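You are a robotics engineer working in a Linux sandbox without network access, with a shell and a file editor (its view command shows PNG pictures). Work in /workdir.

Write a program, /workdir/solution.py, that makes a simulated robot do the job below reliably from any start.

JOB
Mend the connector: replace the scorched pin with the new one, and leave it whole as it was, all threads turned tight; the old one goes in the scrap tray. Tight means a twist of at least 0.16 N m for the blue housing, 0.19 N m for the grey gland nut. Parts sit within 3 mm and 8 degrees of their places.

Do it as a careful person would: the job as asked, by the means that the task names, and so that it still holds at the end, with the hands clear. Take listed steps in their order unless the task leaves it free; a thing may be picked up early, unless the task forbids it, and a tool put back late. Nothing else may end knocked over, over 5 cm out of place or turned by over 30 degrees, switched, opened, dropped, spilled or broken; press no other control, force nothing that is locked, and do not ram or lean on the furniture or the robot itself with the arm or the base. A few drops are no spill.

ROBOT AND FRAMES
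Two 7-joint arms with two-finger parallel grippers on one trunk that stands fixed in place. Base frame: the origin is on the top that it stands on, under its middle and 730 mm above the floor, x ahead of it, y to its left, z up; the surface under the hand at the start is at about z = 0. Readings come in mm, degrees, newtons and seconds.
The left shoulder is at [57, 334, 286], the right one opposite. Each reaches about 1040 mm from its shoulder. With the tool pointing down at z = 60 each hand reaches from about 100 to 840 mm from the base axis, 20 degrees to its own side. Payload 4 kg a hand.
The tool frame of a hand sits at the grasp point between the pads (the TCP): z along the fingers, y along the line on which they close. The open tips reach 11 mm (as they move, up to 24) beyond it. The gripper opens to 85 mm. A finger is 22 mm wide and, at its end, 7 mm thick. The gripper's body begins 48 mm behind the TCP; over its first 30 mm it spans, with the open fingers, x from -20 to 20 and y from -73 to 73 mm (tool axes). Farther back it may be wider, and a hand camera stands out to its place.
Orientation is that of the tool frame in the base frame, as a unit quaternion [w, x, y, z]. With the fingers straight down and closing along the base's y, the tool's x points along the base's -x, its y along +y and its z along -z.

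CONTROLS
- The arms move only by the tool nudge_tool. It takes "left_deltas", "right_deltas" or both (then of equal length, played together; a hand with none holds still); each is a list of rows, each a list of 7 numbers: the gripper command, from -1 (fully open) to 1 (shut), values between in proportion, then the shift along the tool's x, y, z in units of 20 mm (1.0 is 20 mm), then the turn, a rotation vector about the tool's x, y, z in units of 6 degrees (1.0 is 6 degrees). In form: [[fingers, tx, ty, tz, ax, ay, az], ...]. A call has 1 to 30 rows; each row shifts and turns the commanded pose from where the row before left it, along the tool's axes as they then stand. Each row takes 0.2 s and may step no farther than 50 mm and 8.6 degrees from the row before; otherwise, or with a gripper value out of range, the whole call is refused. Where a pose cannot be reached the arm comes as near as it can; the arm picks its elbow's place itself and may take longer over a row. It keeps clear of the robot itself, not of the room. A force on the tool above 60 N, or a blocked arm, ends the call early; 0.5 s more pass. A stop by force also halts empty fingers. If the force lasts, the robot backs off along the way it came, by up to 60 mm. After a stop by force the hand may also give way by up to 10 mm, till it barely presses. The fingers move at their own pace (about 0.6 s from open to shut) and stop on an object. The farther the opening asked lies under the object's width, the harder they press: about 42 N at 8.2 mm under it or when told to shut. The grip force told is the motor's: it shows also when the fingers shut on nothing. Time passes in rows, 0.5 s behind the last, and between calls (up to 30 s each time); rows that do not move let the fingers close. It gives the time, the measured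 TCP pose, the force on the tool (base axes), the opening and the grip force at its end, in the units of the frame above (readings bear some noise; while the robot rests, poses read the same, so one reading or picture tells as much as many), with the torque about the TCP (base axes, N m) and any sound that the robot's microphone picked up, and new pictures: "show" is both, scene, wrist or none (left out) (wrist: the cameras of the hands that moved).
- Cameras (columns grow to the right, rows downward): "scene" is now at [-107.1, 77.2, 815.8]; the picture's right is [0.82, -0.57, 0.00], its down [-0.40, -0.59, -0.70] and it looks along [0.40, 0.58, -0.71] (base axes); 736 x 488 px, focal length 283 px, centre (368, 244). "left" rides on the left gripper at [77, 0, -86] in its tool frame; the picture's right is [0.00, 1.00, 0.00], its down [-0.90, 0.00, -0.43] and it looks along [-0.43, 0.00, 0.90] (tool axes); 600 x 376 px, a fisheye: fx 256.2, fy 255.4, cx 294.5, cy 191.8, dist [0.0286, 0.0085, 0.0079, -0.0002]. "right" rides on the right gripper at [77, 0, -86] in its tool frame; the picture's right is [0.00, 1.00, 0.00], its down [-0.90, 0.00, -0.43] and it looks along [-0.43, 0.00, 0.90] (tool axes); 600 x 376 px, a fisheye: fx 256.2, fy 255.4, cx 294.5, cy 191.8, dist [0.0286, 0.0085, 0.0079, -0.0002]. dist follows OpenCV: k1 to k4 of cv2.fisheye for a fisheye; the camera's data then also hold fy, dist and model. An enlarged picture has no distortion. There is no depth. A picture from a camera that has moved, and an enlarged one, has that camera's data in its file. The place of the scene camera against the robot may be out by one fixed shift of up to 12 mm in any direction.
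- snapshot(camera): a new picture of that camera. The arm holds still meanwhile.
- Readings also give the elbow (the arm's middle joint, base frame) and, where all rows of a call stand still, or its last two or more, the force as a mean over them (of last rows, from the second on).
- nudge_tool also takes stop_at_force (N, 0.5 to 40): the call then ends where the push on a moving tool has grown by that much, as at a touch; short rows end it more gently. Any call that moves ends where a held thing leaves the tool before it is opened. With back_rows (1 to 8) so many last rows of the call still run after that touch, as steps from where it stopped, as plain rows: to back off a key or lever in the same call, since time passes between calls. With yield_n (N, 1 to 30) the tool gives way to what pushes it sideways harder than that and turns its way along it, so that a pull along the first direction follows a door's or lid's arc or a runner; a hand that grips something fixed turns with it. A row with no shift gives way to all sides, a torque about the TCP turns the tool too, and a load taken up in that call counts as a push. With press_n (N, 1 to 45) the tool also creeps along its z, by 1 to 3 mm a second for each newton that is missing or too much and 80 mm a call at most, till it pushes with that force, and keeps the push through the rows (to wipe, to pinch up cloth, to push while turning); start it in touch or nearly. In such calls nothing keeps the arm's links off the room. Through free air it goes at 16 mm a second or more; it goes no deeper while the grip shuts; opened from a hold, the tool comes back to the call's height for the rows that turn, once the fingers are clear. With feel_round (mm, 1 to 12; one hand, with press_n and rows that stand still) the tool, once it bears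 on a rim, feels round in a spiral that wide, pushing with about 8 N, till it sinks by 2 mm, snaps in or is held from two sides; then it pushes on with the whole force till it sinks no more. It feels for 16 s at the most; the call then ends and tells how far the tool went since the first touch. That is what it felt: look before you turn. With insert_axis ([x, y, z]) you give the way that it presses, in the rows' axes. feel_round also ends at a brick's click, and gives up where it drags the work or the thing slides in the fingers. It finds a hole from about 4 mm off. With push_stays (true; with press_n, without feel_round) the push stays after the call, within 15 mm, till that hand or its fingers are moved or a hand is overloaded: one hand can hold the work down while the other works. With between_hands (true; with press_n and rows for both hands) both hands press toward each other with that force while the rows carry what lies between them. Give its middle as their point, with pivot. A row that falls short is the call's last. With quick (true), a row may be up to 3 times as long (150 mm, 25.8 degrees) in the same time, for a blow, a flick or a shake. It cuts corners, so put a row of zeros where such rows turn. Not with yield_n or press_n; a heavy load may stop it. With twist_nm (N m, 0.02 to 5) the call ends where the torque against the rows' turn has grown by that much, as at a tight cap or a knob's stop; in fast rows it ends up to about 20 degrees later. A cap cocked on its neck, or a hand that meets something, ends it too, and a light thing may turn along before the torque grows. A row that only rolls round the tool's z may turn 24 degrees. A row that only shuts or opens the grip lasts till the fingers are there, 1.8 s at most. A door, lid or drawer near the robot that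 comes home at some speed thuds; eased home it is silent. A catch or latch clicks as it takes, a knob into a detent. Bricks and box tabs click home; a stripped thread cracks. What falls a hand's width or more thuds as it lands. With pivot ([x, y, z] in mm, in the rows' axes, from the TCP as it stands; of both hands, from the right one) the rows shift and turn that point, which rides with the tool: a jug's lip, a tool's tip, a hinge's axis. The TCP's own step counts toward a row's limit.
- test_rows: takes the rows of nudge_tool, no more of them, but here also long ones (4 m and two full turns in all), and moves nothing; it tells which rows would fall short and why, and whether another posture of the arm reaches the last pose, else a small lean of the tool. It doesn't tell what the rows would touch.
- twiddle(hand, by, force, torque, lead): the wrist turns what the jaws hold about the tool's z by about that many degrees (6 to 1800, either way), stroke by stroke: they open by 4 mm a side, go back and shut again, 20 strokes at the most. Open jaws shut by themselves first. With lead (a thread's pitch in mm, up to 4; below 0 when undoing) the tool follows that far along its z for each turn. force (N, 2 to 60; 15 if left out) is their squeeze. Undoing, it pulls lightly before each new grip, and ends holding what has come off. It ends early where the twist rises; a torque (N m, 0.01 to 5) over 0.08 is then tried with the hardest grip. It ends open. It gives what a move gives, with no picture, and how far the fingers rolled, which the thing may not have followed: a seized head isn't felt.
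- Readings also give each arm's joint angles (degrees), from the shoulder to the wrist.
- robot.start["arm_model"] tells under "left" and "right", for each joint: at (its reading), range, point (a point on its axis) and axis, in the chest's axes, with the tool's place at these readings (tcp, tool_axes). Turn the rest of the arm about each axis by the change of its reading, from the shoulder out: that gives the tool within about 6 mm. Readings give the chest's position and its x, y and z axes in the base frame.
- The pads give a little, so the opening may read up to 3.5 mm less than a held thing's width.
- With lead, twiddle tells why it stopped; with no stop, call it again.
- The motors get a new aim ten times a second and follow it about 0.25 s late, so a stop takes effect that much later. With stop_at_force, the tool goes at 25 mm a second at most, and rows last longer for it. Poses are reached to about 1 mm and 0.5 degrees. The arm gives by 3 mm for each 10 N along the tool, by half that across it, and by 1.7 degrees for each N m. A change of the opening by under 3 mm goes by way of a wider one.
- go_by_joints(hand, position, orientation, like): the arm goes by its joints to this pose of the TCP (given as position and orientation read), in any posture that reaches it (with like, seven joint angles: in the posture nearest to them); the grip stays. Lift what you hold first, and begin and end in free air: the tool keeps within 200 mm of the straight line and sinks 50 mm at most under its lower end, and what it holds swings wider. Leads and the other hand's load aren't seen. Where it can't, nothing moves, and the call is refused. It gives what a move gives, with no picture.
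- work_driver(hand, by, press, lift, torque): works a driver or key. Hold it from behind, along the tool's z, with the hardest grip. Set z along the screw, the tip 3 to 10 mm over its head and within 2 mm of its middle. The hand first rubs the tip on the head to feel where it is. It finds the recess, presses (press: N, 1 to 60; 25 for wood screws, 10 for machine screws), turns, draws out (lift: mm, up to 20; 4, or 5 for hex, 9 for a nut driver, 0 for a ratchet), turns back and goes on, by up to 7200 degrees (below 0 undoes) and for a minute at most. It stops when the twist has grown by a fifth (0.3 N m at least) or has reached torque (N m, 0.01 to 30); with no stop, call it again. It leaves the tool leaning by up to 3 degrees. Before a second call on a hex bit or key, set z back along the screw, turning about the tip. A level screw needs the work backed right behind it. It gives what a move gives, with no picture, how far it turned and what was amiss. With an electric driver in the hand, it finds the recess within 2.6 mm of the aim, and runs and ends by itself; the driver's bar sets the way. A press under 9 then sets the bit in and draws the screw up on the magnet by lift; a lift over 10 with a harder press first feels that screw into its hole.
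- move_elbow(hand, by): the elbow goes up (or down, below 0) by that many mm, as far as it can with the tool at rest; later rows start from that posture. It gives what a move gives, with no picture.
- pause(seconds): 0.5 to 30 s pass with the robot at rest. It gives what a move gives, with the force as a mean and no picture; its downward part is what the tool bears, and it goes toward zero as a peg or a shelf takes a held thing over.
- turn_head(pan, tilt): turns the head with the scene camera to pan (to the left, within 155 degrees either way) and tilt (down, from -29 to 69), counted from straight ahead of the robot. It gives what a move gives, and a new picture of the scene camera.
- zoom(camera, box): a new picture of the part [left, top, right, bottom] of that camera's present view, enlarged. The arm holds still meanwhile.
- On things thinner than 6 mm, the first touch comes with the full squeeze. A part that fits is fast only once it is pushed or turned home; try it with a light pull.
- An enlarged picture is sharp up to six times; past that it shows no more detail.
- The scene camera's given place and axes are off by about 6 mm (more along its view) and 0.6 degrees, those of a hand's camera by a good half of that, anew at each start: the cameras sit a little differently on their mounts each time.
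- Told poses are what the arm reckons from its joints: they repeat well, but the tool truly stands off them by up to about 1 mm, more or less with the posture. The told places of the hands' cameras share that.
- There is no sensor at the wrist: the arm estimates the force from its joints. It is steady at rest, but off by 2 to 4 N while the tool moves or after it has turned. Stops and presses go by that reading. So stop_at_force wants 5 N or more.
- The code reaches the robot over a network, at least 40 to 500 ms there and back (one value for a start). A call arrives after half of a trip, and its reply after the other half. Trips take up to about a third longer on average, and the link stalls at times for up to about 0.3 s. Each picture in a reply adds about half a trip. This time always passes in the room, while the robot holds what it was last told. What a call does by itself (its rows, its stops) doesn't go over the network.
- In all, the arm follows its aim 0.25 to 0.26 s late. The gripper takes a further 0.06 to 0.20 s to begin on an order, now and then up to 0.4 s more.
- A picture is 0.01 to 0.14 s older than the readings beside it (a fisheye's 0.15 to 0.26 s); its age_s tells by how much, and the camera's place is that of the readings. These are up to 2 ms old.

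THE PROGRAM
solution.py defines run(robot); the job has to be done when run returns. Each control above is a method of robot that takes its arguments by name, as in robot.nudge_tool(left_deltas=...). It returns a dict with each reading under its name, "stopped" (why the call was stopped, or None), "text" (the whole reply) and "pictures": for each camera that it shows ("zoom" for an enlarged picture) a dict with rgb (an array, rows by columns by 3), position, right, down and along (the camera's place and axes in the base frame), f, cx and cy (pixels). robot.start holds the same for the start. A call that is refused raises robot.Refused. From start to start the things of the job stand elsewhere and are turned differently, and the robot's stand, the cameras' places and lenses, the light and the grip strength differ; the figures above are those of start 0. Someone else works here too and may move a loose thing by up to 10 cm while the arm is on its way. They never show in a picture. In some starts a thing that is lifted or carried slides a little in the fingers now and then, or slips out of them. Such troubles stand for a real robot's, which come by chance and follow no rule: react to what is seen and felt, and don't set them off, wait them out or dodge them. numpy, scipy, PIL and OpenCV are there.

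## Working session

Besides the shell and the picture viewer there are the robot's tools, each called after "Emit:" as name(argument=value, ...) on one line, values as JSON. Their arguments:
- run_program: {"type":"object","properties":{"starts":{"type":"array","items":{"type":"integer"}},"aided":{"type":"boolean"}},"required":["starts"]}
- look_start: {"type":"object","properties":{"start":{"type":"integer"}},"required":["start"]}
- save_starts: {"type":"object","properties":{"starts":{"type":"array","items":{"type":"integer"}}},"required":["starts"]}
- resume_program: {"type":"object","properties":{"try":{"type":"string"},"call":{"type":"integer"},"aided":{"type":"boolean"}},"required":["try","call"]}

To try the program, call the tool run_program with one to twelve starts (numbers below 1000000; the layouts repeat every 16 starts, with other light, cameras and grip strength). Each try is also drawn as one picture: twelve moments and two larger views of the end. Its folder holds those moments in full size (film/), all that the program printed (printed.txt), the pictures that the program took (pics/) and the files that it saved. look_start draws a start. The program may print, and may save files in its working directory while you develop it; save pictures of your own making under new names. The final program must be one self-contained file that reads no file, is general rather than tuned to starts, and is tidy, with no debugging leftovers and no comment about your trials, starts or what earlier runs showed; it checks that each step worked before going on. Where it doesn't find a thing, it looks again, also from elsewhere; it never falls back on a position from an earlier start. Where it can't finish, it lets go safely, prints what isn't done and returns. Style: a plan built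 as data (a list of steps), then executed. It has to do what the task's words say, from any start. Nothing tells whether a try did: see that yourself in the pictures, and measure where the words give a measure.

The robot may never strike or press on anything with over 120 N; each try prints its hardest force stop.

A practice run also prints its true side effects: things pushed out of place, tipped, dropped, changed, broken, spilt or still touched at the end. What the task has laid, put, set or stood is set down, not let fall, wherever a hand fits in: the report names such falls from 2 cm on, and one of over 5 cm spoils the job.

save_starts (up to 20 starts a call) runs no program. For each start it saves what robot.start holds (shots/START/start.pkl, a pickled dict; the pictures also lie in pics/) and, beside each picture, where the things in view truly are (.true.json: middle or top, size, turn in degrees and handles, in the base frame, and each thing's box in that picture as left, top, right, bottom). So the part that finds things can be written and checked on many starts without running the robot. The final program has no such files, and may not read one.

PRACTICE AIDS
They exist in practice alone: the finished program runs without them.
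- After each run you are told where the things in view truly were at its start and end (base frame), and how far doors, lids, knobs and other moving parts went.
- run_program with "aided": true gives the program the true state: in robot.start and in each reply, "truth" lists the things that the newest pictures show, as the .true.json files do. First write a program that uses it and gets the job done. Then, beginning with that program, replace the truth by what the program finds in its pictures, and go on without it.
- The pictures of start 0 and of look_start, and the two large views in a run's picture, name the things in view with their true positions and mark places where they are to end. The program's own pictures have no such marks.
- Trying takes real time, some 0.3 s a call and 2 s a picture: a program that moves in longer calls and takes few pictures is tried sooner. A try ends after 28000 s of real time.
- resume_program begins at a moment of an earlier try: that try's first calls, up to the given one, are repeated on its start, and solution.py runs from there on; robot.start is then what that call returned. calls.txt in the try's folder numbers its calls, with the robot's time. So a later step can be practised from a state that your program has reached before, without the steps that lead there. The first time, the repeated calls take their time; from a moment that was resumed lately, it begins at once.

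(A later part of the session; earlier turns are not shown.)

```bash
cd /workdir && cat src/c_vision.py src/d_hand.py; cat build.sh; cat dev/wrap.py; cat dev/faults.py
```

```text
# ---------------------------------------------------------------- pictures

def finger_reach(width):
    """How far the fingertips stand beyond the TCP."""
    return float(np.interp(width, [25, 55, 70, 85], [24, 20.5, 17, 11]))


def hand_contains(points, width, margin=0.):
    """Whether points in the tool frame lie within the fingers, the gripper's body or its camera."""
    x, y, z = points[..., 0], np.abs(points[..., 1]), points[..., 2]
    half, back = width / 2, finger_reach(width) - z
    inner = np.interp(back, [38, 39, 72], [half, half + 3, 8]) * (z > -48)
    outer = np.interp(back, [0, 14, 26, 45, 72], [half + 7.5, half + 8.5, half + 18, half + 25, 73])
    thick = np.interp(back, [24, 30, 45, 92, 102], [11, 14, 20, 20, 45])
    fingers = (back > -margin) & (np.abs(x) < thick + margin) & (y > inner - margin) & (y < outer + margin)
    return fingers | ((x > 0) & (x < 100 + margin) & (y < 28 + margin) & (z < -64 + margin))


def hand_corners(width):
    """Points that bound the hand from below, in the tool frame."""
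    boxes = [(-11, 11, width / 2 + 8, finger_reach(width)), (-20, 20, 73, -48), (-45, 45, 45, -78), (20, 100, 28, -64)]
    return np.array([[x, y, z] for x0, x1, half, z in boxes for x in (x0, x1) for y in (-half, half)])


def blueness(rgb):
    return np.clip((rgb[..., 2] - rgb[..., 0]) / (rgb.sum(-1) + 30) / .25, 0, 1)


def redness(rgb):
    return np.clip(((rgb[..., 0] - 2 * rgb[..., 1] + rgb[..., 2]) / (rgb.sum(-1) + 30) - .12) / .25, 0, 1)


def brassiness(rgb):
    return np.clip((np.log(rgb + 10) @ np.float32([-2, 3, -1]) + .1) / .3, 0, 1)


def darkness(rgb):
    return -np.log(rgb.max(-1) + 15) / .7


CUES = {
    'blue': lambda inner, outer: blueness(inner) - blueness(outer),
    'not blue': lambda inner, outer: blueness(outer) - blueness(inner),
    'red': lambda inner, outer: redness(inner) - redness(outer),
    'brass': lambda inner, outer: brassiness(inner) - brassiness(outer),
    'dark': lambda inner, outer: darkness(inner) - darkness(outer),
    'any': lambda inner, outer: np.linalg.norm(np.log((inner + 20) / (outer + 20)), axis=-1) / .5,
}


class View:
    """A picture with its camera; tool and width tell where the fingers stood in front of it."""

    def __init__(self, picture, tool=None, width=0., mount=None):
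        self.picture, self.tool, self.width = picture, tool, width
        self.rgb = cv2.GaussianBlur(np.asarray(picture['rgb'], np.float32), (0, 0), .7)
        self.focal = np.array([picture['f'], picture.get('fy') or picture['f']], float)
        self.centre = np.array([picture['cx'], picture['cy']], float)
        self.bend = picture['dist'] if picture.get('model') == 'fisheye' else None
        self.told = Pose(np.array(picture['position'], float),
                         np.array([picture['right'], picture['down'], picture['along']], float).T)
        self.correct(mount)

    def correct(self, mount):
        """Puts the camera where it truly sits; mount is that offset in the camera's own frame."""
        self.camera = self.told @ mount if mount else self.told

    def bent(self, angle):
        return 1 + sum(k * angle ** (2 * i + 2) for i, k in enumerate(self.bend))

    def project(self, points):
        local = self.camera.inner(points)
        if self.bend is None:
            scale = 1 / np.maximum(local[..., 2], 1e-3)
        else:
            off = np.maximum(np.hypot(local[..., 0], local[..., 1]), 1e-9)
            angle = np.arctan2(off, local[..., 2])
            scale = angle * self.bent(angle) / off
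        return self.centre + self.focal * local[..., :2] * scale[..., None]

    def on_level(self, pixels, z):
        """Where the rays through those pixels meet the level z."""
        flat = (np.asarray(pixels, float) - self.centre) / self.focal
        off = np.maximum(np.linalg.norm(flat, axis=-1, keepdims=True), 1e-9)
        angle = np.arctan(off)
        if self.bend is not None:
            for _ in range(8):
                angle = off / self.bent(angle)
        ray = np.concatenate([flat / off * np.sin(angle), np.cos(angle)], -1) @ self.camera.axes.T
        return self.camera.at + ray * (z - self.camera.at[2]) / np.minimum(ray[..., 2:], -1e-3)

    def pixel_size(self, point):
        return np.linalg.norm(point - self.camera.at) / self.focal[0]

    def shows(self, points):
        pixels = self.project(points)
        return ((pixels > 2) & (pixels < np.array(self.rgb.shape[1::-1]) - 3)).all(-1)

    def colours(self, points):
        """The colours at a two-dimensional array of points."""
        return cv2.remap(self.rgb, self.project(points).astype(np.float32), None, cv2.INTER_LINEAR,
                         borderMode=cv2.BORDER_REPLICATE)

    def sees(self, points, solids=()):
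        """Which points are in the picture and not behind the fingers or the (shape, pose) solids."""
        toward = self.camera.at - points
        seen = self.shows(points)
        near = points[:, None] + unit(toward)[:, None] * np.geomspace(.8, 110, 40)[:, None]
        for shape, pose in solids:
            seen &= ~shape.contains(pose.inner(near)).any(1)
        if self.tool:
            far = self.camera.at - unit(toward)[:, None] * np.arange(55, 150, 2.5)[:, None]
            before = np.arange(55, 150, 2.5) < np.linalg.norm(toward, axis=1)[:, None]
            seen &= ~(hand_contains(self.tool.inner(far), self.width, 1.2) & before).any(1)
        return seen

    def outline(self, shape, pose, others=(), spacing=1.5):
        """The visible edge points of a part, the way out across each edge, and their cues."""
        points, tangents, normals, cues = shape.outline(pose.inner(self.camera.at), spacing)
        points = pose.outer(points)
        across = unit(np.cross(tangents @ pose.axes.T, points - self.camera.at))
        across *= np.sign((across * (normals @ pose.axes.T)).sum(1))[:, None]
        seen = self.sees(points, [(shape, pose), *others])
        return points[seen], across[seen], cues[seen]

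    def contrast(self, inner, outer, cues):
        """How well the colour steps fit the cues, from 0 up; one row for each cue."""
        result = np.zeros(inner.shape[:2], np.float32)
        for cue in set(cues):
            rows = cues == cue
            result[rows] = CUES[cue](inner[rows], outer[rows])
        return result

    def edges(self, shape, pose, reach, others=()):
        """For each outline point: how far out the edge in the picture lies, and how clear it is."""
        points, across, cues = self.outline(shape, pose, others, max(.8, shape.radius / 16))
        if len(points) < 8:
            return points, across, np.zeros(len(points)), np.zeros(len(points))
        grain = max(reach / 12, .6 * self.pixel_size(pose.at))
        count = int(np.ceil(reach / grain)) + 3
        offsets = np.arange(-count, count + 1) * grain
        colours = self.colours(points[:, None] + across[:, None] * offsets[:, None])
        inner, outer = colours[:, :-2], colours[:, 2:]
        steps = np.maximum(self.contrast(inner, outer, cues), np.minimum(CUES['any'](inner, outer), .15))
        steps = cv2.GaussianBlur(steps + .05 * CUES['any'](inner, outer), (3, 1), 0)
        peaks = (steps[:, 1:-1] >= steps[:, :-2]) & (steps[:, 1:-1] >= steps[:, 2:])
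        merit = peaks * np.minimum(steps[:, 1:-1], .3 + .2 * steps[:, 1:-1]) / (1 + (offsets[2:-2] / reach) ** 2)
        best, rows = merit.argmax(1) + 1, np.arange(len(points))
        window = colours[rows[:, None], np.clip(best[:, None] + np.arange(-2, 5), 0, 2 * count)]
        ramp = np.maximum((np.diff(window, axis=1) * (window[:, -1:] - window[:, :1])).sum(-1), 0) ** 2 + 1e-6
        fine = ramp @ (np.arange(6) - 2.5) / ramp.sum(1)
        return points, across, offsets[best + 1] + fine * grain, np.clip(steps[rows, best] / .12 - .3, 0, 1)


Fit = namedtuple('Fit', 'pose quality')


def robust_solve(slopes, gaps, weights, scale, spread, drift):
    """Least squares that discounts outliers; each unknown, with its drift so far, keeps to its spread."""
    step = np.zeros(slopes.shape[1])
    for narrowing in (3, 2, 1, 1):
        trust = weights / (1 + ((gaps - slopes @ step) / (scale * narrowing)) ** 2) ** 2 / (3 * scale) ** 2
        step = np.linalg.solve((slopes.T * trust) @ slopes + np.diag(spread ** -2.),
                               (slopes.T * trust) @ gaps - drift / spread ** 2)
    return step


def fit(views, shape, guess, spread, reach=3., others=(), frame=np.eye(3)):
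    """Fits a part's pose; spread gives how free it is to shift and turn along the axes of frame."""
    pose, drift, spread = guess, np.zeros(6), np.maximum(np.array(spread, float), 1e-3)
    finest = max(.7, 1.5 * views[0].pixel_size(guess.at))
    for band in [*np.geomspace(max(reach, finest), finest, 5), finest]:
        points, across, gaps, weights = map(np.concatenate, zip(*(view.edges(shape, pose, band, others) for view in views)))
        middle = shape.middle(pose)
        slopes = np.hstack([across @ frame, np.radians(np.cross(points - middle, across)) @ frame])
        step = robust_solve(slopes, gaps, weights, band / 4, spread, drift)
        drift += step
        rotation = turn(frame @ step[3:])
        pose = Pose(middle + frame @ step[:3] + rotation @ (pose.at - middle), rotation @ pose.axes)
    hits = weights * (np.abs(gaps - slopes @ step) < finest * .5)
    return Fit(pose, float(hits.sum() / max(len(hits), 40 * len(views))))


def best_fit(fits):
    return max(fits, key=lambda found: found.quality, default=Fit(None, 0.))


def ranking(scans):
    """The fits of several scans together, the best first."""
    return sorted((found for fits in scans for found in fits), key=lambda found: -found.quality)


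def scan(view, shape, guess, radius, grid, others=()):
    """Tries a part at level shifts round guess; gives rough fits, the best first."""
    tile = min(20., radius)
    ticks = np.arange(-tile, tile + grid / 2, grid)
    shifts = np.stack([*np.meshgrid(ticks, ticks), np.zeros((len(ticks),) * 2)], -1).reshape(-1, 3)
    span = np.arange(-np.ceil((radius - tile) / (2 * tile)), np.ceil((radius - tile) / (2 * tile)) + 1) * 2 * tile
    found = []
    for x in span:
        for y in span:
            pose = guess.shifted([x, y, 0])
            if np.hypot(x, y) > radius + tile or not view.shows(shape.middle(pose)):
                continue
            points, across, cues = view.outline(shape, pose, others, max(2., shape.radius / 5))
            if len(points) < 12:
                continue
            inner, outer = (view.colours((points + side * grid * across)[:, None] + shifts) for side in (-.8, .8))
            scores = np.clip(view.contrast(inner, outer, cues), 0, .7).sum(0) / .7 / max(len(points), 30)
            found.append(Fit(pose.shifted(shifts[scores.argmax()]), float(scores.max())))
    return ranking([found])


def suspects(view, shape, guesses, others, twins):
    """The likeliest poses of a part in a wide picture.

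    The guesses are poses, each with a radius to search; twins are points on things that look alike.
    """
    heads, poses = [], []
    for pose, quality in ranking(scan(view, shape, guess, radius, 2.2, others * (radius < 20))[:5] for guess, radius in guesses):
        head = pose.outer(UP * shape.height * .85)
        off_twins = np.linalg.norm(view.project(twins) - view.project(head), axis=1) * view.pixel_size(head)
        if len(poses) < 5 and quality > .25 and (off_twins > 6).all() and all(np.linalg.norm(head - h) > 10 for h in heads):
            heads.append(head)
            poses.append(pose)
    return poses


def triangulate(views, shape, pose, grid, others):
    """Fits a part in any posture to two views, beginning with its pose as the first one shows it."""
    ray = unit(views[0].camera.at - shape.middle(pose))
    along = ranking(scan(views[1], shape, pose.shifted(ray * step), grid, grid, others) for step in range(-15, 40, 2))
    pose = along[0].pose if along else pose
    for reach in (4., 2.5):
        pose = fit(views, shape, pose, [4, 4, 6, 10, 10, 10], reach, others).pose
    return Fit(pose, min(fit([view], shape, pose, [1, 1, 1, .5, .5, .5], 2., others).quality for view in views))


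def blue_housings(view, foot):
    """Rough fits to the things in a wide picture that look like the housing, its foot at that level."""
    count, _, stats, middles = cv2.connectedComponentsWithStats((blueness(view.rgb) > .5).astype(np.uint8))
    found = []
    for label in range(1, count):
        point = view.on_level(middles[label], foot + 35)
        if 700 < stats[label, cv2.CC_STAT_AREA] * view.pixel_size(point) ** 2 < 9000 and np.hypot(*point[:2]) < 1100:
            found += scan(view, HOUSING, upright(at_height(point, foot)), 30, max(2.5, view.pixel_size(point)))[:1]
    return found


def calibrate(views, shape, guess):
    """Finds the camera's offset on its mount and the upright part's place from views all round it."""
    mount, pose, drift = Pose(np.zeros(3)), guess, np.zeros(9)
    spread = np.array([20, 20, 1.5, 4, 4, 4, .4, .4, .4])
    for rough in (True, False, False):
        seen = []
        for view in views:
            starts = [pose]
            if rough:
                starts += [found.pose for rise in (-5, 0, 5) for found in scan(view, shape, guess.shifted(UP * rise), 18, 2.)]
            alone = best_fit(fit([view], shape, start, [5, 5, 5, .5, .5, 0]) for start in starts).pose
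            points, across, gaps, weights = view.edges(shape, alone, .8)
            seen.append((alone.inner(points), view.camera.inner(points + across * gaps[:, None]),
                         across @ view.camera.axes, weights))
        weights = np.concatenate([entry[3] for entry in seen])
        for scale in (10, 3, 1, .4, .2, .2):
            slopes, gaps = [], []
            for view, (model, edge, across, _) in zip(views, seen):
                gaps.append((across * (edge - view.camera.inner(pose.outer(model)))).sum(1))
                slopes.append(np.hstack([across @ view.camera.axes.T, -across, -np.radians(np.cross(edge, across))]))
            step = robust_solve(np.vstack(slopes), np.concatenate(gaps), weights * scale ** 2, scale, spread, drift)
            drift += step
            pose, mount = pose.shifted(step[:3]), mount @ Pose(step[3:6], turn(step[6:]))
            for view in views:
                view.correct(mount)
    return mount, pose, float(np.average(np.abs(np.concatenate(gaps)) < .8, weights=weights))


def level_grid(centre, half, step):
    ticks = np.arange(-half, half + 1., step)
    return centre + np.stack([*np.meshgrid(ticks, ticks), np.zeros((len(ticks),) * 2)], -1)


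def bare_board(views, centre):
    """Points of the board round the connector, and how far the bare wood reaches round each."""
    grid = level_grid(centre, 300, 3)
    ring = np.abs(np.linalg.norm(grid - centre, axis=-1) - 94) < 6
    votes, voters = np.zeros((2, *ring.shape), int)
    for view in views:
        logs, shown = np.log(view.colours(grid) + 8), view.shows(grid)
< truncated lines 290-291 >
...& shown], 0)) < [.1, .25, .8]).all(-1)
        voters += shown
    bare = ((votes > 0) & (2 * votes >= voters)).astype(np.uint8)
    bare = cv2.morphologyEx(cv2.medianBlur(bare, 3), cv2.MORPH_OPEN, np.ones((5, 5)))
    labels = cv2.connectedComponents(bare)[1]
    bare = np.isin(labels, labels[ring]) & (bare > 0)
    room = 3 * cv2.distanceTransform(np.pad(bare, 1).astype(np.uint8), cv2.DIST_L2, 5)[1:-1, 1:-1]
    return grid[bare], room[bare]


def find_tray(view, centre, half):
    """The pose of the red tray near centre, a point of the board, or None."""
    grid = level_grid(centre + UP * TRAY.height, half, 2)
    red = ((redness(view.colours(grid)) > .35) & view.shows(grid)).astype(np.uint8)
    count, labels = cv2.connectedComponents(cv2.morphologyEx(red, cv2.MORPH_CLOSE, np.ones((5, 5))))
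    for label in range(1, count):
        points = grid[labels == label][:, :2].astype(np.float32)
        middle, size, angle = cv2.minAreaRect(points)
        if (np.abs(np.sort(size)[::-1] - TRAY_SIZE - 3) < 12).all() and 4 * len(points) > .75 * size[0] * size[1]:
            return upright(at_height(middle, centre[2]), angle + 90 * (size[0] < size[1]))
    return None


# ---------------------------------------------------------------- the hand

class Trouble(Exception):
    """Something went wrong that another attempt may mend."""


class Hand:
    """One arm with its camera. It keeps count of the commanded pose, which the rows add to."""

    def __init__(self, robot, side):
        self.robot, self.side = robot, side
        self.yaw, self.joints = 0., robot.start[side + '_joint angles']
        self.read(robot.start)
        self.resync()
        self.asked_width = self.width
        self.lens = View(robot.start['pictures'][side])
        self.bracket = self.tool.inverse() @ self.lens.told
        self.mount, self.cramped = None, False
        self.note_posture()

    def note_posture(self):
        """Remembers this posture, and the yaw at which the wrist is in the middle of its range."""
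        self.easy_yaw = self.yaw + self.joints[6]
        self.easy_joints = [*self.joints[:6], 0.]

    def relax(self, at):
        """Goes to that point in the remembered posture."""
        x, y, z, w = map(float, Rotation.from_matrix(tool_axes(self.easy_yaw)).as_quat())
        self.read(self.robot.go_by_joints(hand=self.side, position=[*map(float, at)], orientation=[w, x, y, z],
                                          like=self.easy_joints))
        self.yaw, self.wrist_turned, self.cramped = self.easy_yaw, 0., False
        self.resync()

    def read(self, reply):
        w, x, y, z = reply[self.side + '_orientation']
        self.tool = Pose(np.array(reply[self.side + '_position'], float), Rotation.from_quat([x, y, z, w]).as_matrix())
        self.width = reply[self.side + '_width']
        self.stopped = reply.get('stopped')
        joints = reply[self.side + '_joint angles']
        self.wrist_turned, self.joints = joints[6] - self.joints[6], joints

    def resync(self):
        """Takes the measured pose as the commanded one."""
        self.aim = self.tool
        self.yaw = nearest_angle(bearing(self.tool.axes[:, 1]) - 90, self.yaw - self.wrist_turned)
        self.pitch = float(np.degrees(np.arctan2(-self.tool.axis @ heading(self.yaw), -self.tool.axis[2])))

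    def rows_through(self, poses):
        fingers = float(np.clip(1 - 2 * self.asked_width / 85, -1, 1))
        return [[fingers, *map(float, a.inner(b.at) / 20), *map(float, turn_vector(a.axes.T @ b.axes) / 6)]
                for a, b in zip([self.aim, *poses], poses)]

    def path(self, at, yaw, pitch, pace, turn_pace=7.5):
        """Poses from the commanded one to that one, starting and ending gently."""
        askew = turn_vector(self.aim.axes @ tool_axes(self.yaw, self.pitch).T)
        length = np.linalg.norm(at - self.aim.at)
        angle = np.hypot(yaw - self.yaw, pitch - self.pitch) + np.linalg.norm(askew)
        shares = np.ones(max(1, int(np.ceil(max(length / pace, angle / turn_pace)))))
        if length / len(shares) > 8 or angle / len(shares) > 4:
            shares = np.r_[.5, shares[1:], .5, .2, .05]
        return [Pose(self.aim.at + s * (at - self.aim.at),
                     turn(askew * (1 - s)) @ tool_axes(self.yaw + s * (yaw - self.yaw), self.pitch + s * (pitch - self.pitch)))
                for s in np.cumsum(shares) / shares.sum()]

    def play(self, poses, **options):
        """Moves through the poses; tells whether the arm got to the last one."""
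        for start in range(0, len(poses), 30):
            batch = poses[start:start + 30]
            reply = self.robot.nudge_tool(**{self.side + '_deltas': self.rows_through(batch)}, **options)
            self.read(reply)
            miss = self.tool.at - batch[-1].at
            if (self.stopped or 'out of reach' in reply['text'] or np.linalg.norm(miss) > 10
                    or np.linalg.norm(turn_vector(self.tool.axes.T @ batch[-1].axes)) > 4):
                self.resync()
                self.cramped = not self.stopped
                return False
            self.aim = batch[-1].shifted(miss * (np.abs(miss) > 1.7))
            self.yaw = nearest_angle(bearing(self.aim.axes[:, 1]) - 90, self.yaw - self.wrist_turned)
        return True

    def move(self, at=None, yaw=None, pitch=None, pace=28.):
        """A move through free air."""
        at = self.aim.at if at is None else at
        yaw, pitch = self.yaw if yaw is None else yaw, self.pitch if pitch is None else pitch
        if not self.play(self.path(at, yaw, pitch, pace)):
            raise Trouble(self.stopped or 'the arm fell short')
        self.yaw, self.pitch = yaw, pitch

    def twist(self, by, lead):
        """Turns clockwise by that angle, following a thread; tells whether nothing hard was met."""
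        poses = self.path(self.aim.at - UP * lead * by / 360, self.yaw - by, self.pitch, 28)
        return self.play(poses, twist_nm=.55) if by > 0 else self.play(poses)

    def feel(self, by, pace, force=8.):
        """A straight move that ends at a touch; tells whether it went all the way."""
        start, yaw, pitch = self.aim, self.yaw, self.pitch
        count = max(1, int(np.ceil(np.linalg.norm(by) / pace)))
        free = self.play([start.shifted(by * (i + 1) / count) for i in range(count)], stop_at_force=force)
        if not free and 'as much as was asked' in (self.stopped or ''):
            self.aim = start.shifted(unit(by) * ((self.tool.at - start.at) @ unit(by)))
            self.yaw, self.pitch = yaw, pitch
        return free

    def settle(self, point, goal, within=.45):
        """Brings a point of the tool frame over goal; it ends moving down, as the next move will."""
        for _ in range(5):
            miss = at_height(goal - self.tool.outer(point), 0)
            if np.linalg.norm(miss) < within:
                break
            level = self.aim.shifted(.8 * miss)
            if not self.play([level.shifted(2.5 * UP), level]):
                raise Trouble(self.stopped or 'the arm fell short')

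    def reaches(self, *stances):
        """Whether the arm can turn its wrist and then go through these places, yaws and pitches."""
        turning = [(self.aim.at, yaw, 0) for yaw in np.linspace(self.yaw, stances[0][1], 4)[1:]]
        rows = self.rows_through([Pose(at, tool_axes(yaw, pitch)) for at, yaw, pitch in [*turning, *stances]])
        return 'fall short' not in self.robot.test_rows(**{self.side + '_deltas': rows})['text']

    def fingers(self, width):
        """Opens to that width; 0 grips."""
        self.asked_width = width
        self.play([self.aim])

    def twiddle(self, **options):
        self.read(self.robot.twiddle(hand=self.side, **options))
        self.resync()
        self.asked_width = self.width

    def view(self, picture):
        view = View(picture, width=self.width, mount=self.mount)
        view.tool = self.tool = view.told @ self.bracket.inverse()
        return view

    def snapshot(self):
        return self.view(self.robot.snapshot(camera=self.side)['pictures'][self.side])

    def look(self, point, radius):
        """An enlarged picture of what lies within radius of the point."""
        self.lens.told = self.tool @ self.bracket
        self.lens.correct(self.mount)
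        size = np.array(self.lens.rgb.shape[1::-1])
        half = int(np.clip(radius / self.lens.pixel_size(point), size[0] / 12, size[1] / 2 - 1))
        u, v = (int(c) for c in np.clip(self.lens.project(point), half, size - half))
        return self.view(self.robot.zoom(camera=self.side, box=[u - half, v - half, u + half, v + half])['pictures']['zoom'])

#!/bin/bash
cd /workdir; cat src/*.py "$@" > solution.py; python3 -m pyflakes solution.py 2>/dev/null | head; python3 -c "import solution"; rm -f log.txt; wc -l solution.py


# ======== development wrapper (not part of the final program)
import time as _time, pickle as _pk, sys as _sys, traceback as _tb
_LOG = open('log.txt', 'a')
def _say(*a): print_(*a, file=_LOG, flush=True)
print_ = print
def print(*a): print_(*a); _say('PRINT', *a)
_T = {}; _N = [0]; _VIEWS = []
def _r(x, n=1): return np.round(np.asarray(x, float), n).tolist()
class _Spy:
    def __init__(s, robot): s._r = robot; s.start = robot.start; s.Refused = robot.Refused
    def __getattr__(s, name):
        def call(**k):
            caller = '<'.join(f.name for f in _tb.extract_stack()[-2:-8:-1] if f.name not in ('play', 'carry_out', 'run', '_run', 'wrapped'))
            r = _HOOK(s._r, name, k, caller) if _HOOK else None
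            r = r or getattr(s._r, name)(**k); _N[0] += 1
            for t in r.pop('truth', None) or []:
                n = t['name']
                if 'centre' in t and any(x in n for x in ('pin', 'housing', 'clamp', 'liner', 'shroud', 'tray', 'steel')):
                    o = _T.get(n); _T[n] = t
                    if o and (np.abs(np.subtract(o['centre'], t['centre'])).max() > 1.5 or abs(o['tilt'] - t['tilt']) > 1 or abs(o['yaw'] - t['yaw']) > 3):
                        _say('      T', n, t['centre'], t['yaw'], t['tilt'], t['foot_top_z'])
            if 'left_position' in r:
                w, x, y, z = r['left_orientation']; R = Rotation.from_quat([x, y, z, w]).as_matrix(); yaw = bearing(R[:, 1]) - 90
                extra = [l for l in r['text'].split('\n') if not l.startswith(('clock', 'left_', 'right_', 'chest', 'head pan', 'left joints allow', 'right joints allow'))]
                _say(f"#{_N[0]} {caller[:44]} t={r['clock']:.0f} p={_r(r['left_position'])} yaw={yaw:.0f} pit={np.degrees(np.arctan2(-R[:, 2] @ heading(yaw), -R[2, 2])):.1f} f={_r(r['left_force'], 0)} w={r['left_width']} j={[int(r['left_joint angles'][i]) for i in (0,1,2,6)]}", ' | '.join(extra).split('; the commanded')[0][:200])
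            else: _say(f'#{_N[0]} {caller[:44]} {name}', r['text'][:160] if name == 'test_rows' else '')
            return r
        return call
_HOOK = None
_NAMES = {id(v): k for k, v in list(globals().items()) if isinstance(v, Shape)}
_fit, _scan, _cal = fit, scan, calibrate
_BEST = {}
def _flush():
    for k, (n, q, txt) in _BEST.items(): _say(f'      {k} x{n}', txt)
    _BEST.clear()
def _note(key, q, txt):
    n, q0, t0 = _BEST.get(key, (0, -1, ''))
    _BEST[key] = (n + 1, q, txt) if q > q0 else (n + 1, q0, t0)
def fit(views, shape, guess, *a, **k):
    f = _fit(views, shape, guess, *a, **k); view = views[0]
    h = view.tool.inverse() @ f.pose if view.tool else f.pose
    _note('fit ' + _NAMES.get(id(shape), 'mix'), f.quality, f'q={f.quality:.2f} at={_r(f.pose.at)} yaw={f.pose.yaw:.1f} lean={f.pose.lean:.1f} hand={_r(h.at)}')
    return f
_suspects, _tri = suspects, triangulate
def _dump(kind, views, shape, rest, others):
    _pk.dump(([(v.picture, v.tool.at, v.tool.axes, v.width, v.camera.at, v.camera.axes) for v in views], _NAMES[id(shape)], rest, 0,
              [([tuple(w) for w in o.walls], [tuple(w) for w in o.rings], p.at, p.axes) for o, p in others]), open(f'{kind}{_N[0]}.pkl', 'wb'))
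def _txt(shape, r): return f'q={r.quality:.2f} mid={_r(shape.middle(r.pose))} lean={r.pose.lean:.0f} way={bearing(r.pose.axis):.0f}'
def suspects(view, shape, guesses, others, twins):
    _flush(); t = _time.process_time(); r = _suspects(view, shape, guesses, others, twins); _BEST.clear()
    if len(guesses) == 36: _dump('sus', [view], shape, [(g.at, g.axes, x) for g, x in guesses], others)
    _say('   SUSPECTS', _NAMES[id(shape)], len(guesses), ' | '.join(f'{_r(shape.middle(p), 0)} L{p.lean:.0f} w{bearing(p.axis):.0f}' for p in r), f'{_time.process_time() - t:.0f}s')
    return r
def triangulate(views, shape, pose, grid, others):
    _flush(); r = _tri(views, shape, pose, grid, others); _BEST.clear()
    _dump('tri', views, shape, [(pose.at, pose.axes, 0)], others)
    _say('   LOCATE', _NAMES[id(shape)], _txt(shape, r))
    return r
def calibrate(*a):
    m, p, q = _cal(*a); _flush(); _say('   CAL', _r(m.at, 2), _r(turn_vector(m.axes), 2), _r(p.at, 2), round(q, 2)); return m, p, q
_say0 = _say
def _say(*a):
    if _BEST and not str(a[0]).startswith('      '): _flush()
    _say0(*a)
_run, _carry = run, carry_out
def carry_out(job, title, *a):
    global _JOB
    _JOB = job; _say('STEP', title); return _carry(job, title, *a)
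def run(robot):
    for t in robot.start.get('truth', []) or []:
        if 'centre' in t: _T[t['name']] = t
    try: _run(_Spy(robot))
    finally: _say('END')

# ======== development fault injection (not part of the final program)
import random as _random
_rng = _random.Random(); _done = set()
_SLIP = dict(p=.55, low=15, high=60, kick=1.5, only=None)
def _slip(robot, name, k, caller):
    if name != 'nudge_tool' or not caller.startswith('feel<take') or not _JOB.load: return
    part = _JOB.load; key = (part.name, bool(part.seated))
    if key in _done or (_SLIP['only'] and key not in _SLIP['only']) or abs(_JOB.hand.pitch) > 3: return
    _done.add(key)
    if _rng.random() > _SLIP['p']: return
    h = _rng.uniform(_SLIP['low'], _SLIP['high']); n = int(np.ceil(h / 5))
    free = (part.depth - 6 * (part.name == 'housing') if part.seated else 28 * (part.name == 'new pin')) + 4
    d = heading(_rng.uniform(0, 360)) * _rng.uniform(0, _SLIP['kick']) * (h > free) / 20
    tilt = _rng.uniform(-1, 1) * _SLIP.get('tilt', 0) * (h > free + 6)
    _say('FAULT slip', key, round(h), _r(d * 20), round(tilt)); print_('FAULT slip', key, round(h))
    robot.nudge_tool(left_deltas=[[1, 0, 0, -h / n / 20, 0, 0, 0]] * n, stop_at_force=12); _N[0] += 1
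    loose = 1 - 2 * (part.width + 3.2) / 85
    more = int(np.ceil(max(part.shape.height - part.grip + 28 - h, 10) / 5))
    robot.nudge_tool(left_deltas=[[1, d[0] / 5, d[1] / 5, 0, 0, tilt / 30, 0]] * 5 + [[loose, 0, 0, -.2, 0, 0, 0]] * 3 + [[loose, 0, 0, -.25, 0, 0, 0]] * more + [[loose, 0, 0, 0, 0, -tilt / 30, 0]] * 5); _N[0] += 1
    r = robot.nudge_tool(left_deltas=[[1, 0, 0, 0, 0, 0, 0]])
    r['stopped'] = 'the held thing left the tool'
    return r
_HOOK = _slip
```

```bash
cd /workdir && sed -n 296,545p src/e_job.py
```

```text
            if quality > .55:
                self.overview(part.shape.middle(pose), hand.easy_yaw + second)
                views = [view, hand.look(part.shape.middle(pose), 65)]
                pose, quality = triangulate(views, part.shape, pose, part.grid, others)
                if quality > .62:
                    break
        else:
            raise Trouble(f'the {part.name} is not to be seen')
        seat, yaw = self.seat(part).at, (pose if part is self.keeper else part.pose).yaw
        part.pose, part.lost = pose if pose.lean > UPRIGHT else upright(pose.at, yaw), False
        part.seated = part.stands and apart(pose.at, seat) < 6 and pose.at[2] > seat[2] - 6
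        if part is self.new_pin and part.stands and pose.at[2] < self.board + 6:
            self.block = part.pose.shifted(-2 * UP)

    def check_grip(self):
        part = self.load
        if part and self.hand.width < part.width - 4:
            part.pose, part.held, part.lost = self.hand.tool @ part.held, None, True
            self.robot.pause(seconds=1.5)
            raise Trouble(f'the {part.name} slipped out of the fingers')

    def check_hold(self, radius=0.):
        """Measures how the held part sits in the fingers; gives the picture."""
        self.check_grip()
        hand, part = self.hand, self.load
        view = hand.look((hand.tool @ part.held).outer(UP * part.shape.height * .4), max(radius, part.shape.radius + 26))
        others, spread = self.solids(part), [3, .7, 4, .5, 4, 3. * (part is self.keeper)]
        for slides, leans in (([0], [0]), ([-3, 0, 3, 6, 9, 12], [-10, -5, 0, 5, 10])):
            guesses = [view.tool @ Pose(UP * slide, turn([0, lean, 0])) @ part.held for slide in slides for lean in leans]
            best = best_fit(fit([view], part.shape, guess, spread, 3., others, view.tool.axes) for guess in guesses)
            if best.quality > .75:
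                break
        if best.quality > .55:
            part.held = view.tool.inverse() @ best.pose
        else:
            hand.fingers(0)
            self.check_grip()
        part.pose = view.tool @ part.held
        return view

    # ------------------------------------------------------------ handling

    def hover(self, part, yaw=None):
        """Brings the open hand over the part and measures the part from there."""
        hand = self.hand
        for _ in range(4):
            if part.lost:
                self.search(part)
            if not part.stands:
                raise Trouble(f'the {part.name} does not stand upright')
            before, over = part.pose, part.shape.height + 12 + finger_reach(part.opening)
            self.fly_over(before.at + UP * over, self.best_yaw(part, before) if yaw is None else yaw)
            if abs(hand.asked_width - part.opening) > 1:
                hand.fingers(part.opening)
            if self.remeasure(part):
                if apart(part.pose.at, before.at) < 5:
                    return
            elif part.seated and apart(before.at, self.seat(part).at) < 8:
                self.find_base()
                part.lost = apart(part.pose.at, before.at) < 4
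            else:
                part.lost = True
        raise Trouble(f'the {part.name} cannot be measured')

    def fallen_grips(self, part, pose, to_stand, margin=1):
        """Ways to grip a leaning or lying part: at a slant, so as to stand it up, or else from straight above."""
        hand, skin, reach = self.hand, self.skin(part), finger_reach(part.width) - 10
        heights, opening = [part.grip - reach], part.opening
        if not to_stand:
            heights, opening = part.shape.height * np.array([.45, .25, .85]), min(opening, 2 * part.width)
            skin = skin[skin[:, 2] > self.board + PLATE.height]
        grips = []
        for height in heights:
            for side in sorted((1, -1), key=lambda side: -(side * pose.axis) @ heading(hand.easy_yaw)):
                yaw = nearest_angle(bearing(side * pose.axis), hand.easy_yaw)
                pitch = float(np.clip(side * pose.lean, LEAN, -LEAN)) * to_stand
                axes = tool_axes(yaw, pitch)
                at = pose.outer(UP * height) - axes[:, 2] * reach
                at[2] = max(at[2], part.lowest(pose) + 1 - (hand_corners(part.width) @ axes[2]).min())
                room = min(self.room_for_hand(skin, at + UP * rise, yaw, pitch, opening) for rise in range(0, 60, 10))
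                can_stand = PITCHES[0] < pitch - side * pose.lean < PITCHES[1]
                if (room >= margin and (can_stand or not to_stand)
                        and hand.reaches((at + UP * 100, yaw, pitch), (at, yaw, pitch))):
                    grips.append((at, yaw, pitch, opening))
                    break
        return grips

    def grasp_fallen(self, part):
        """Grips a part that is not upright, in another way after each miss."""
        hand = self.hand
        grips = self.fallen_grips(part, part.pose, True) + self.fallen_grips(part, part.pose, False)
        part.lost = True
        if not grips:
            raise Trouble(f'the {part.name} lies where the hand cannot get at it')
        at, yaw, pitch, opening = grips[part.misses % len(grips)]
        part.misses += 1
        hand.fingers(opening)
        self.fly_over(at + UP * 40, yaw, pitch)
        self.lower(at + UP * 8)
        hand.settle(np.zeros(3), at, .8)
        if not hand.feel(-UP * (13 if part.is_pin and part.pose.lean > 60 else 8), 2., 7.):
            hand.move(hand.tool.at + UP * .5)
        self.close_on(part)

    def grasp(self, part, yaw=None):
        hand = self.hand
        self.hover(part, yaw)
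        at = part.pose.at + UP * part.grip
        hand.move(at_height(at, hand.aim.at[2]))
        self.lower(at)
        hand.settle(np.zeros(3), at, .6)
        self.close_on(part)

    def close_on(self, part):
        hand = self.hand
        hand.fingers(0)
        if abs(hand.width - part.width) > 4:
            hand.fingers(part.opening)
            hand.move(hand.aim.at + UP * 25)
            raise Trouble(f'the fingers did not close on the {part.name}')
        part.held, part.lost, part.misses = hand.tool.inverse() @ part.pose, False, 0
        part.held.at[1] = 0.
        if part.facing is None:
            part.facing = part.pose.yaw

    def wind(self, yaw):
        """Lets go of the housing and turns the open hand round it to that yaw."""
        hand = self.hand
        if abs(hand.yaw - yaw) > 5:
            hand.fingers(self.housing.opening)
            hand.move(yaw=yaw)
            hand.settle(np.zeros(3), self.base.at, .6)

    def unscrew(self):
        """Undoes the held housing stroke by stroke, until a light pull finds it free."""
        hand, housing = self.hand, self.housing
        risen = housing.pose.at[2] - self.seat(housing).at[2]
        risen = max(risen, THREAD) if self.thread_left >= FULL_THREAD else risen
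        for _ in range(10):
            stroke, start = STROKE, hand.aim.at
            if risen > THREAD - .5:
                housing.held = hand.tool.inverse() @ self.seat(housing).shifted(UP * risen)
                self.thread_left = FULL_THREAD
                if hand.feel(UP * 8, .7, 7.):
                    return
                self.check_grip()
                hand.move(start, pace=2)
                stroke, risen = STROKE / 4, THREAD
            self.wind(hand.easy_yaw - STROKE / 2)
            if hand.asked_width:
                hand.fingers(0)
            if not hand.twist(-stroke, LEAD):
                raise Trouble(hand.stopped or 'the arm fell short')
            risen += LEAD * stroke / 360
        raise Trouble('the housing does not come off its thread')

    def take(self, part):
        """Gets the part into the hand, so that it can be held upright, and lifts it free."""
        hand = self.hand
        if part.lost:
            self.search(part)
        screwed = part is self.housing and part.seated
        if not part.held and not part.stands:
            self.grasp_fallen(part)
        elif not part.held:
            self.grasp(part, hand.easy_yaw - STROKE / 2 if screwed else None)
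        if screwed:
            self.unscrew()
        pose = hand.tool @ part.held
        free = self.board + 30 * (apart(pose.at, self.block.at) < 30)
        if apart(pose.at, self.base.at) < 30 and pose.at[2] > self.board + 15:
            free = self.seat(part).at[2] + part.depth
        rise = free + CLEARANCE - part.lowest(pose)
        if not hand.feel(UP * max(rise, 8), 5., 12.):
            self.check_grip()
            raise Trouble(f'the {part.name} is caught')
        part.seated = False
        self.check_hold()
        if part is not self.old_pin and not PITCHES[0] - 4 < part.pitch < PITCHES[1] + 4:
            self.lay_aside(part)
            raise Trouble(f'the {part.name} had to be laid down for a better grip')

    def laying_arc(self, part, point, yaw, pitch):
        """The TCP's way that lays the part on the point; an upright pin is stood on its tip and swung down about it."""
        axes = tool_axes(yaw, pitch)
        axis, reach = axes @ part.held.axis, part.held.inner(UP * 17)[2]
        toward = heading(yaw) * np.sign(axis @ heading(yaw))
        tilt = np.arctan2(axis @ toward, axis[2])
        if part is not self.old_pin or tilt > np.radians(55):
            at = at_height(point - axes @ part.shape.middle(part.held), point[2] + self.hang(pitch))
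            return [at + UP * rise for rise in np.linspace(3, -2, 4)]
        tip = point + UP * 1.5 - toward * part.shape.height / 2
        return [tip + reach * (toward * np.sin(angle) + UP * np.cos(angle)) - axes @ part.held.outer(UP * reach)
                for angle in np.linspace(tilt, np.radians(74), 14)]

    def can_lay(self, part, point, yaw, pitch, margin):
        """Whether the hand is in reach, and that clear of all that is higher than the tray, as it lays the part there."""
        skin, arc = self.skin(part), self.laying_arc(part, point, yaw, pitch)
        skin = skin[skin[:, 2] > point[2] + TRAY.height]
        stances = [(at, yaw, pitch) for at in (arc[0], arc[len(arc) // 2], arc[-1])]
        return (all(self.room_for_hand(skin, *stance, part.opening) >= margin for stance in stances)
                and self.hand.reaches(*stances))

    def lay(self, part, point, yaw, pitch):
        """Lays the held part down on the point."""
        hand, arc = self.hand, self.laying_arc(part, point, yaw, pitch)
        self.fly_over(arc[0] + UP * 30, yaw, pitch)
        self.check_grip()
        self.lower(arc[0] + UP * 3)
        hand.play([Pose(at, hand.aim.axes) for at in arc], stop_at_force=12.)
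        part.pose = hand.tool @ part.held
        hand.fingers(part.opening)
        part.held, part.lost = None, True
        hand.move(hand.aim.at + UP * 30, pace=10)

    def lay_aside(self, part):
        """Lays a part that is held crosswise on the open board, pointing so that it can be stood up from there."""
        pitch = float(np.clip(part.pitch - np.sign(part.pitch) * part.lying, LEAN, -LEAN))
        turns = 0, 45, -45, 90, -90, 135, -135, 170, -170
        for margin, point, turned in product((12, 4), self.free_spots(part, 60), turns):
            yaw = self.hand.easy_yaw + turned
            lying = part.resting(tool_axes(yaw, pitch) @ part.held.axes, point)
            if self.fallen_grips(part, lying, True, margin) and self.can_lay(part, point, yaw, pitch, margin):
                return self.lay(part, point, yaw, pitch)
        raise Trouble(f'there is no way to lay the {part.name} down')

    def stance(self, part, foot, yaw):
        """The hand's place, yaw and pitch that hold the part upright with its foot there."""
        pitch = part.pitch * (abs(part.pitch) > .8)
        facing = bearing(tool_axes(yaw, pitch) @ part.held.axes[:, 0])
        if part is self.keeper and apart(foot, self.base.at) < 20:
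            yaw += nearest_angle(self.base.yaw - facing, 0, 120)
        elif part is self.liner and apart(foot, self.base.at) < 20 and abs(pitch) < 12:
            as_before = nearest_angle(yaw + part.facing - facing, self.hand.easy_yaw)
            yaw = as_before if abs(as_before - self.hand.easy_yaw) < 150 else yaw
        return foot - tool_axes(yaw, pitch) @ part.held.at, yaw, pitch

    def slanted_yaw(self, part, foot):
        """The yaw with the most room at which the arm can stand a part there that it holds at a slant."""
        hand, skin = self.hand, self.skin(part)
        stances = [self.stance(part, foot, hand.easy_yaw + turned) for turned in sorted(range(-165, 166, 15), key=abs)]
        for at, yaw, pitch in sorted(stances, key=lambda stance: -self.room_for_hand(skin, *stance, part.opening)):
            if hand.reaches((at + UP * 100, yaw, pitch), (at, yaw, pitch)):
                return yaw
        raise Trouble(f'the arm cannot stand the {part.name} up')

    def put(self, part, spot=None):
        """Sets the held part down on a spot of the board or, with none, into the connector."""
        hand = self.hand
        thread = UP * THREAD * (part is self.housing)
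```

```bash
cd /workdir && ls; ls tries 2>/dev/null | tail -20; cat dev/slides.py; cat dev/sum.py
```

```text
build.sh
dev
pics
runs
shots
solution.py
src
src_v1
src_v2
src_v3
start0
tmp
import sys,glob,re
for d in sorted(glob.glob('/workdir/runs/0[2-9]*')):
    try: L=open(d+'/log.txt').read().split('\n')
    except: continue
    last={}; caller=''; step=''; fault=False
    for i,l in enumerate(L):
        if l.startswith('STEP'): step=l[5:]; last={}; fault=False
        if l.startswith('FAULT'): fault=True
        m=re.match(r'#\d+ (\S+)',l)
        if m: caller=m.group(1)
        if 'close_on' in caller: last={}
        m=re.search(r'fit (HOUSING|LINER|KEEPER|OLD_PIN|NEW_PIN) x\d+ q=([\d.]+).*lean=([\d.]+) hand=\[(.*)\]',l)
        if m and 'check_hold' in caller and not fault:
            h=[float(x) for x in m.group(4).split(',')]; n=m.group(1)
            nominal=dict(HOUSING=52,LINER=29,KEEPER=43,OLD_PIN=72,NEW_PIN=72)[n]
            p=last.get(n,[0,0,nominal])
            if abs(h[2]-p[2])>2.5 or abs(h[0]-p[0])>2.5: print(d[-11:],i+1,step[:28],caller[16:30],n,'q',m.group(2),p,'->',h,'lean',m.group(3))
            last[n]=h
import sys,glob,re,os
for d in sorted(glob.glob('/workdir/runs/%s_*'%sys.argv[1]), key=lambda x:int(x.split('start')[-1])):
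    L=open(d+'/log.txt').read().split('\n') if os.path.exists(d+'/log.txt') else []
    t=[re.search(r' t=(\d+)',l) for l in L]; t=[m.group(1) for m in t if m]
    print('==',os.path.basename(d),'t=',t[-1:] , 'calls',sum(l.startswith('#') for l in L))
    step=''
    for i,l in enumerate(L):
        if l.startswith('STEP'): step=l[5:]
        if l.startswith('PRINT') and 'is mended' not in l: print('   ',i+1,l[:200])
        m=re.search(r'fit (\w+) x(\d+) q=([\d.]+)',l)
        if m and float(m.group(3))<float(sys.argv[2] if len(sys.argv)>2 else .7): print('   ',i+1,step[:22],l.strip()[:110])
        if 'CAL' in l and float(l.split()[-1])<.9: print('   ',l)
        if 'fall short' in l: print('   ',i+1,'short')
    import collections
    c=collections.Counter()
    for l in L:
        if l.startswith('STEP'): step=l[5:]
        if re.match(r'#\d+ look<check_hold<put',l): c[step]+=1
    print('    puts:',{k:v for k,v in c.items() if v!=2})
```

```bash
cd /workdir && python3 dev/slides.py | tail -50; ls runs | tail -14; ls runs/034_start37
```

```text
020_start13 67 unscrew the housing and set  take<park HOUSING q 0.93 [0, 0, 52] -> [0.1, 0.5, 55.2] lean 0.6
020_start13 105 set aside the liner with the take<park LINER q 0.89 [0, 0, 29] -> [-0.8, 0.5, 26.1] lean 0.4
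020_start13 215 put in the new pin take<install NEW_PIN q 0.95 [0, 0, 72] -> [-0.7, 0.5, 68.0] lean 0.4
020_start18 122 set aside the liner with the take<park LINER q 0.97 [0, 0, 29] -> [1.3, -0.5, 32.4] lean 0.0
020_start18 163 set aside the pin keeper take<park KEEPER q 0.97 [0, 0, 43] -> [1.4, -0.8, 48.3] lean 0.0
020_start18 199 lay the scorched pin in the  take<scrap OLD_PIN q 0.98 [0, 0, 72] -> [1.5, -0.4, 75.8] lean 0.0
020_start18 243 put in the new pin take<install NEW_PIN q 0.96 [0, 0, 72] -> [1.5, -0.1, 75.4] lean 0.0
020_start19 67 unscrew the housing and set  take<park HOUSING q 0.94 [0, 0, 52] -> [-0.7, -0.1, 55.1] lean 0.0
020_start19 105 set aside the liner with the take<park LINER q 0.95 [0, 0, 29] -> [-0.8, -0.0, 34.1] lean 0.0
020_start19 146 set aside the pin keeper take<park KEEPER q 0.97 [0, 0, 43] -> [-0.4, -0.5, 48.1] lean 0.0
020_start19 179 lay the scorched pin in the  take<scrap OLD_PIN q 0.97 [0, 0, 72] -> [-1.0, -0.9, 76.1] lean 0.7
/020_start9 68 unscrew the housing and set  take<park HOUSING q 0.95 [0, 0, 52] -> [0.1, -0.7, 55.4] lean 0.0
/020_start9 108 set aside the liner with the take<park LINER q 0.93 [0, 0, 29] -> [0.8, -0.6, 33.2] lean 0.0
025_start17 178 lay the scorched pin in the  take<scrap OLD_PIN q 0.78 [0, 0, 72] -> [3.0, -1.5, 72.1] lean 2.9
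025_start20 77 unscrew the housing and set  take<park HOUSING q 0.95 [0, 0, 52] -> [-2.2, -0.7, 56.0] lean 1.8
025_start20 353 put back the housing put<install HOUSING q 0.88 [-0.8, -0.6, 52.1] -> [-0.4, -0.6, 55.0] lean 1.4
025_start21 70 unscrew the housing and set  take<park HOUSING q 0.95 [0, 0, 52] -> [0.3, 0.3, 55.6] lean 0.0
025_start24 333 put back the housing put<install HOUSING q 0.97 [0.2, -0.7, 51.1] -> [0.1, -1.0, 58.7] lean 0.6
025_start26 68 unscrew the housing and set  take<park HOUSING q 0.96 [0, 0, 52] -> [-0.8, -0.4, 55.1] lean 0.9
025_start28 68 unscrew the housing and set  take<park HOUSING q 0.96 [0, 0, 52] -> [0.5, -0.2, 54.6] lean 0.0
025_start29 70 unscrew the housing and set  take<park HOUSING q 0.94 [0, 0, 52] -> [0.2, 0.7, 55.9] lean 0.7
032_start10 63 unscrew the housing and set  take<park HOUSING q 0.95 [0, 0, 52] -> [0.8, 0.1, 54.8] lean 0.6
032_start11 62 unscrew the housing and set  take<park HOUSING q 0.96 [0, 0, 52] -> [0.1, 0.3, 54.6] lean 0.0
033_start14 64 unscrew the housing and set  take<park HOUSING q 0.97 [0, 0, 52] -> [-0.2, -0.4, 55.6] lean 0.0
034_start30 53 unscrew the housing and set  take<park HOUSING q 0.98 [0, 0, 52] -> [0.5, -0.8, 54.8] lean 0.7
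034_start31 54 unscrew the housing and set  take<park HOUSING q 0.95 [0, 0, 52] -> [0.3, -0.6, 54.6] lean 0.6
034_start34 54 unscrew the housing and set  take<park HOUSING q 0.92 [0, 0, 52] -> [1.4, 0.7, 54.6] lean 0.0
034_start34 63 unscrew the housing and set  put<park HOUSING q 0.89 [1.3, 0.7, 53.9] -> [1.2, 0.7, 57.4] lean 0.0
034_start34 261 put back the housing put<install HOUSING q 0.93 [-0.4, 0.6, 52.5] -> [-0.1, 0.6, 58.8] lean 0.0
034_start36 55 unscrew the housing and set  take<park HOUSING q 0.92 [0, 0, 52] -> [1.0, 0.3, 55.1] lean 0.1
034_start37 54 unscrew the housing and set  take<park HOUSING q 0.94 [0, 0, 52] -> [0.2, 0.6, 54.8] lean 0.0
034_start37 266 put back the housing put<install HOUSING q 0.95 [0.5, 0.6, 51.1] -> [0.8, 0.4, 66.4] lean 0.0
034_start37 620 put back the housing take<install HOUSING q 0.96 [-6.9, 1.3, 65.3] -> [-8.5, 0.5, 69.7] lean 0.0
034_start37 894 let go put<give_up HOUSING q 0.96 [0, 0, 52] -> [-15.2, 0.5, 69.0] lean 0.0
034_start38 57 unscrew the housing and set  take<park HOUSING q 0.93 [0, 0, 52] -> [0.3, -0.1, 55.9] lean 0.0
033_start2
033_start3
034_start30
034_start31
034_start32
034_start33
034_start34
034_start35
034_start36
034_start37
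034_start38
034_start39
034_start40
034_start41
calls.txt
film
film.png
log.txt
pics
printed.txt
solution.py
```

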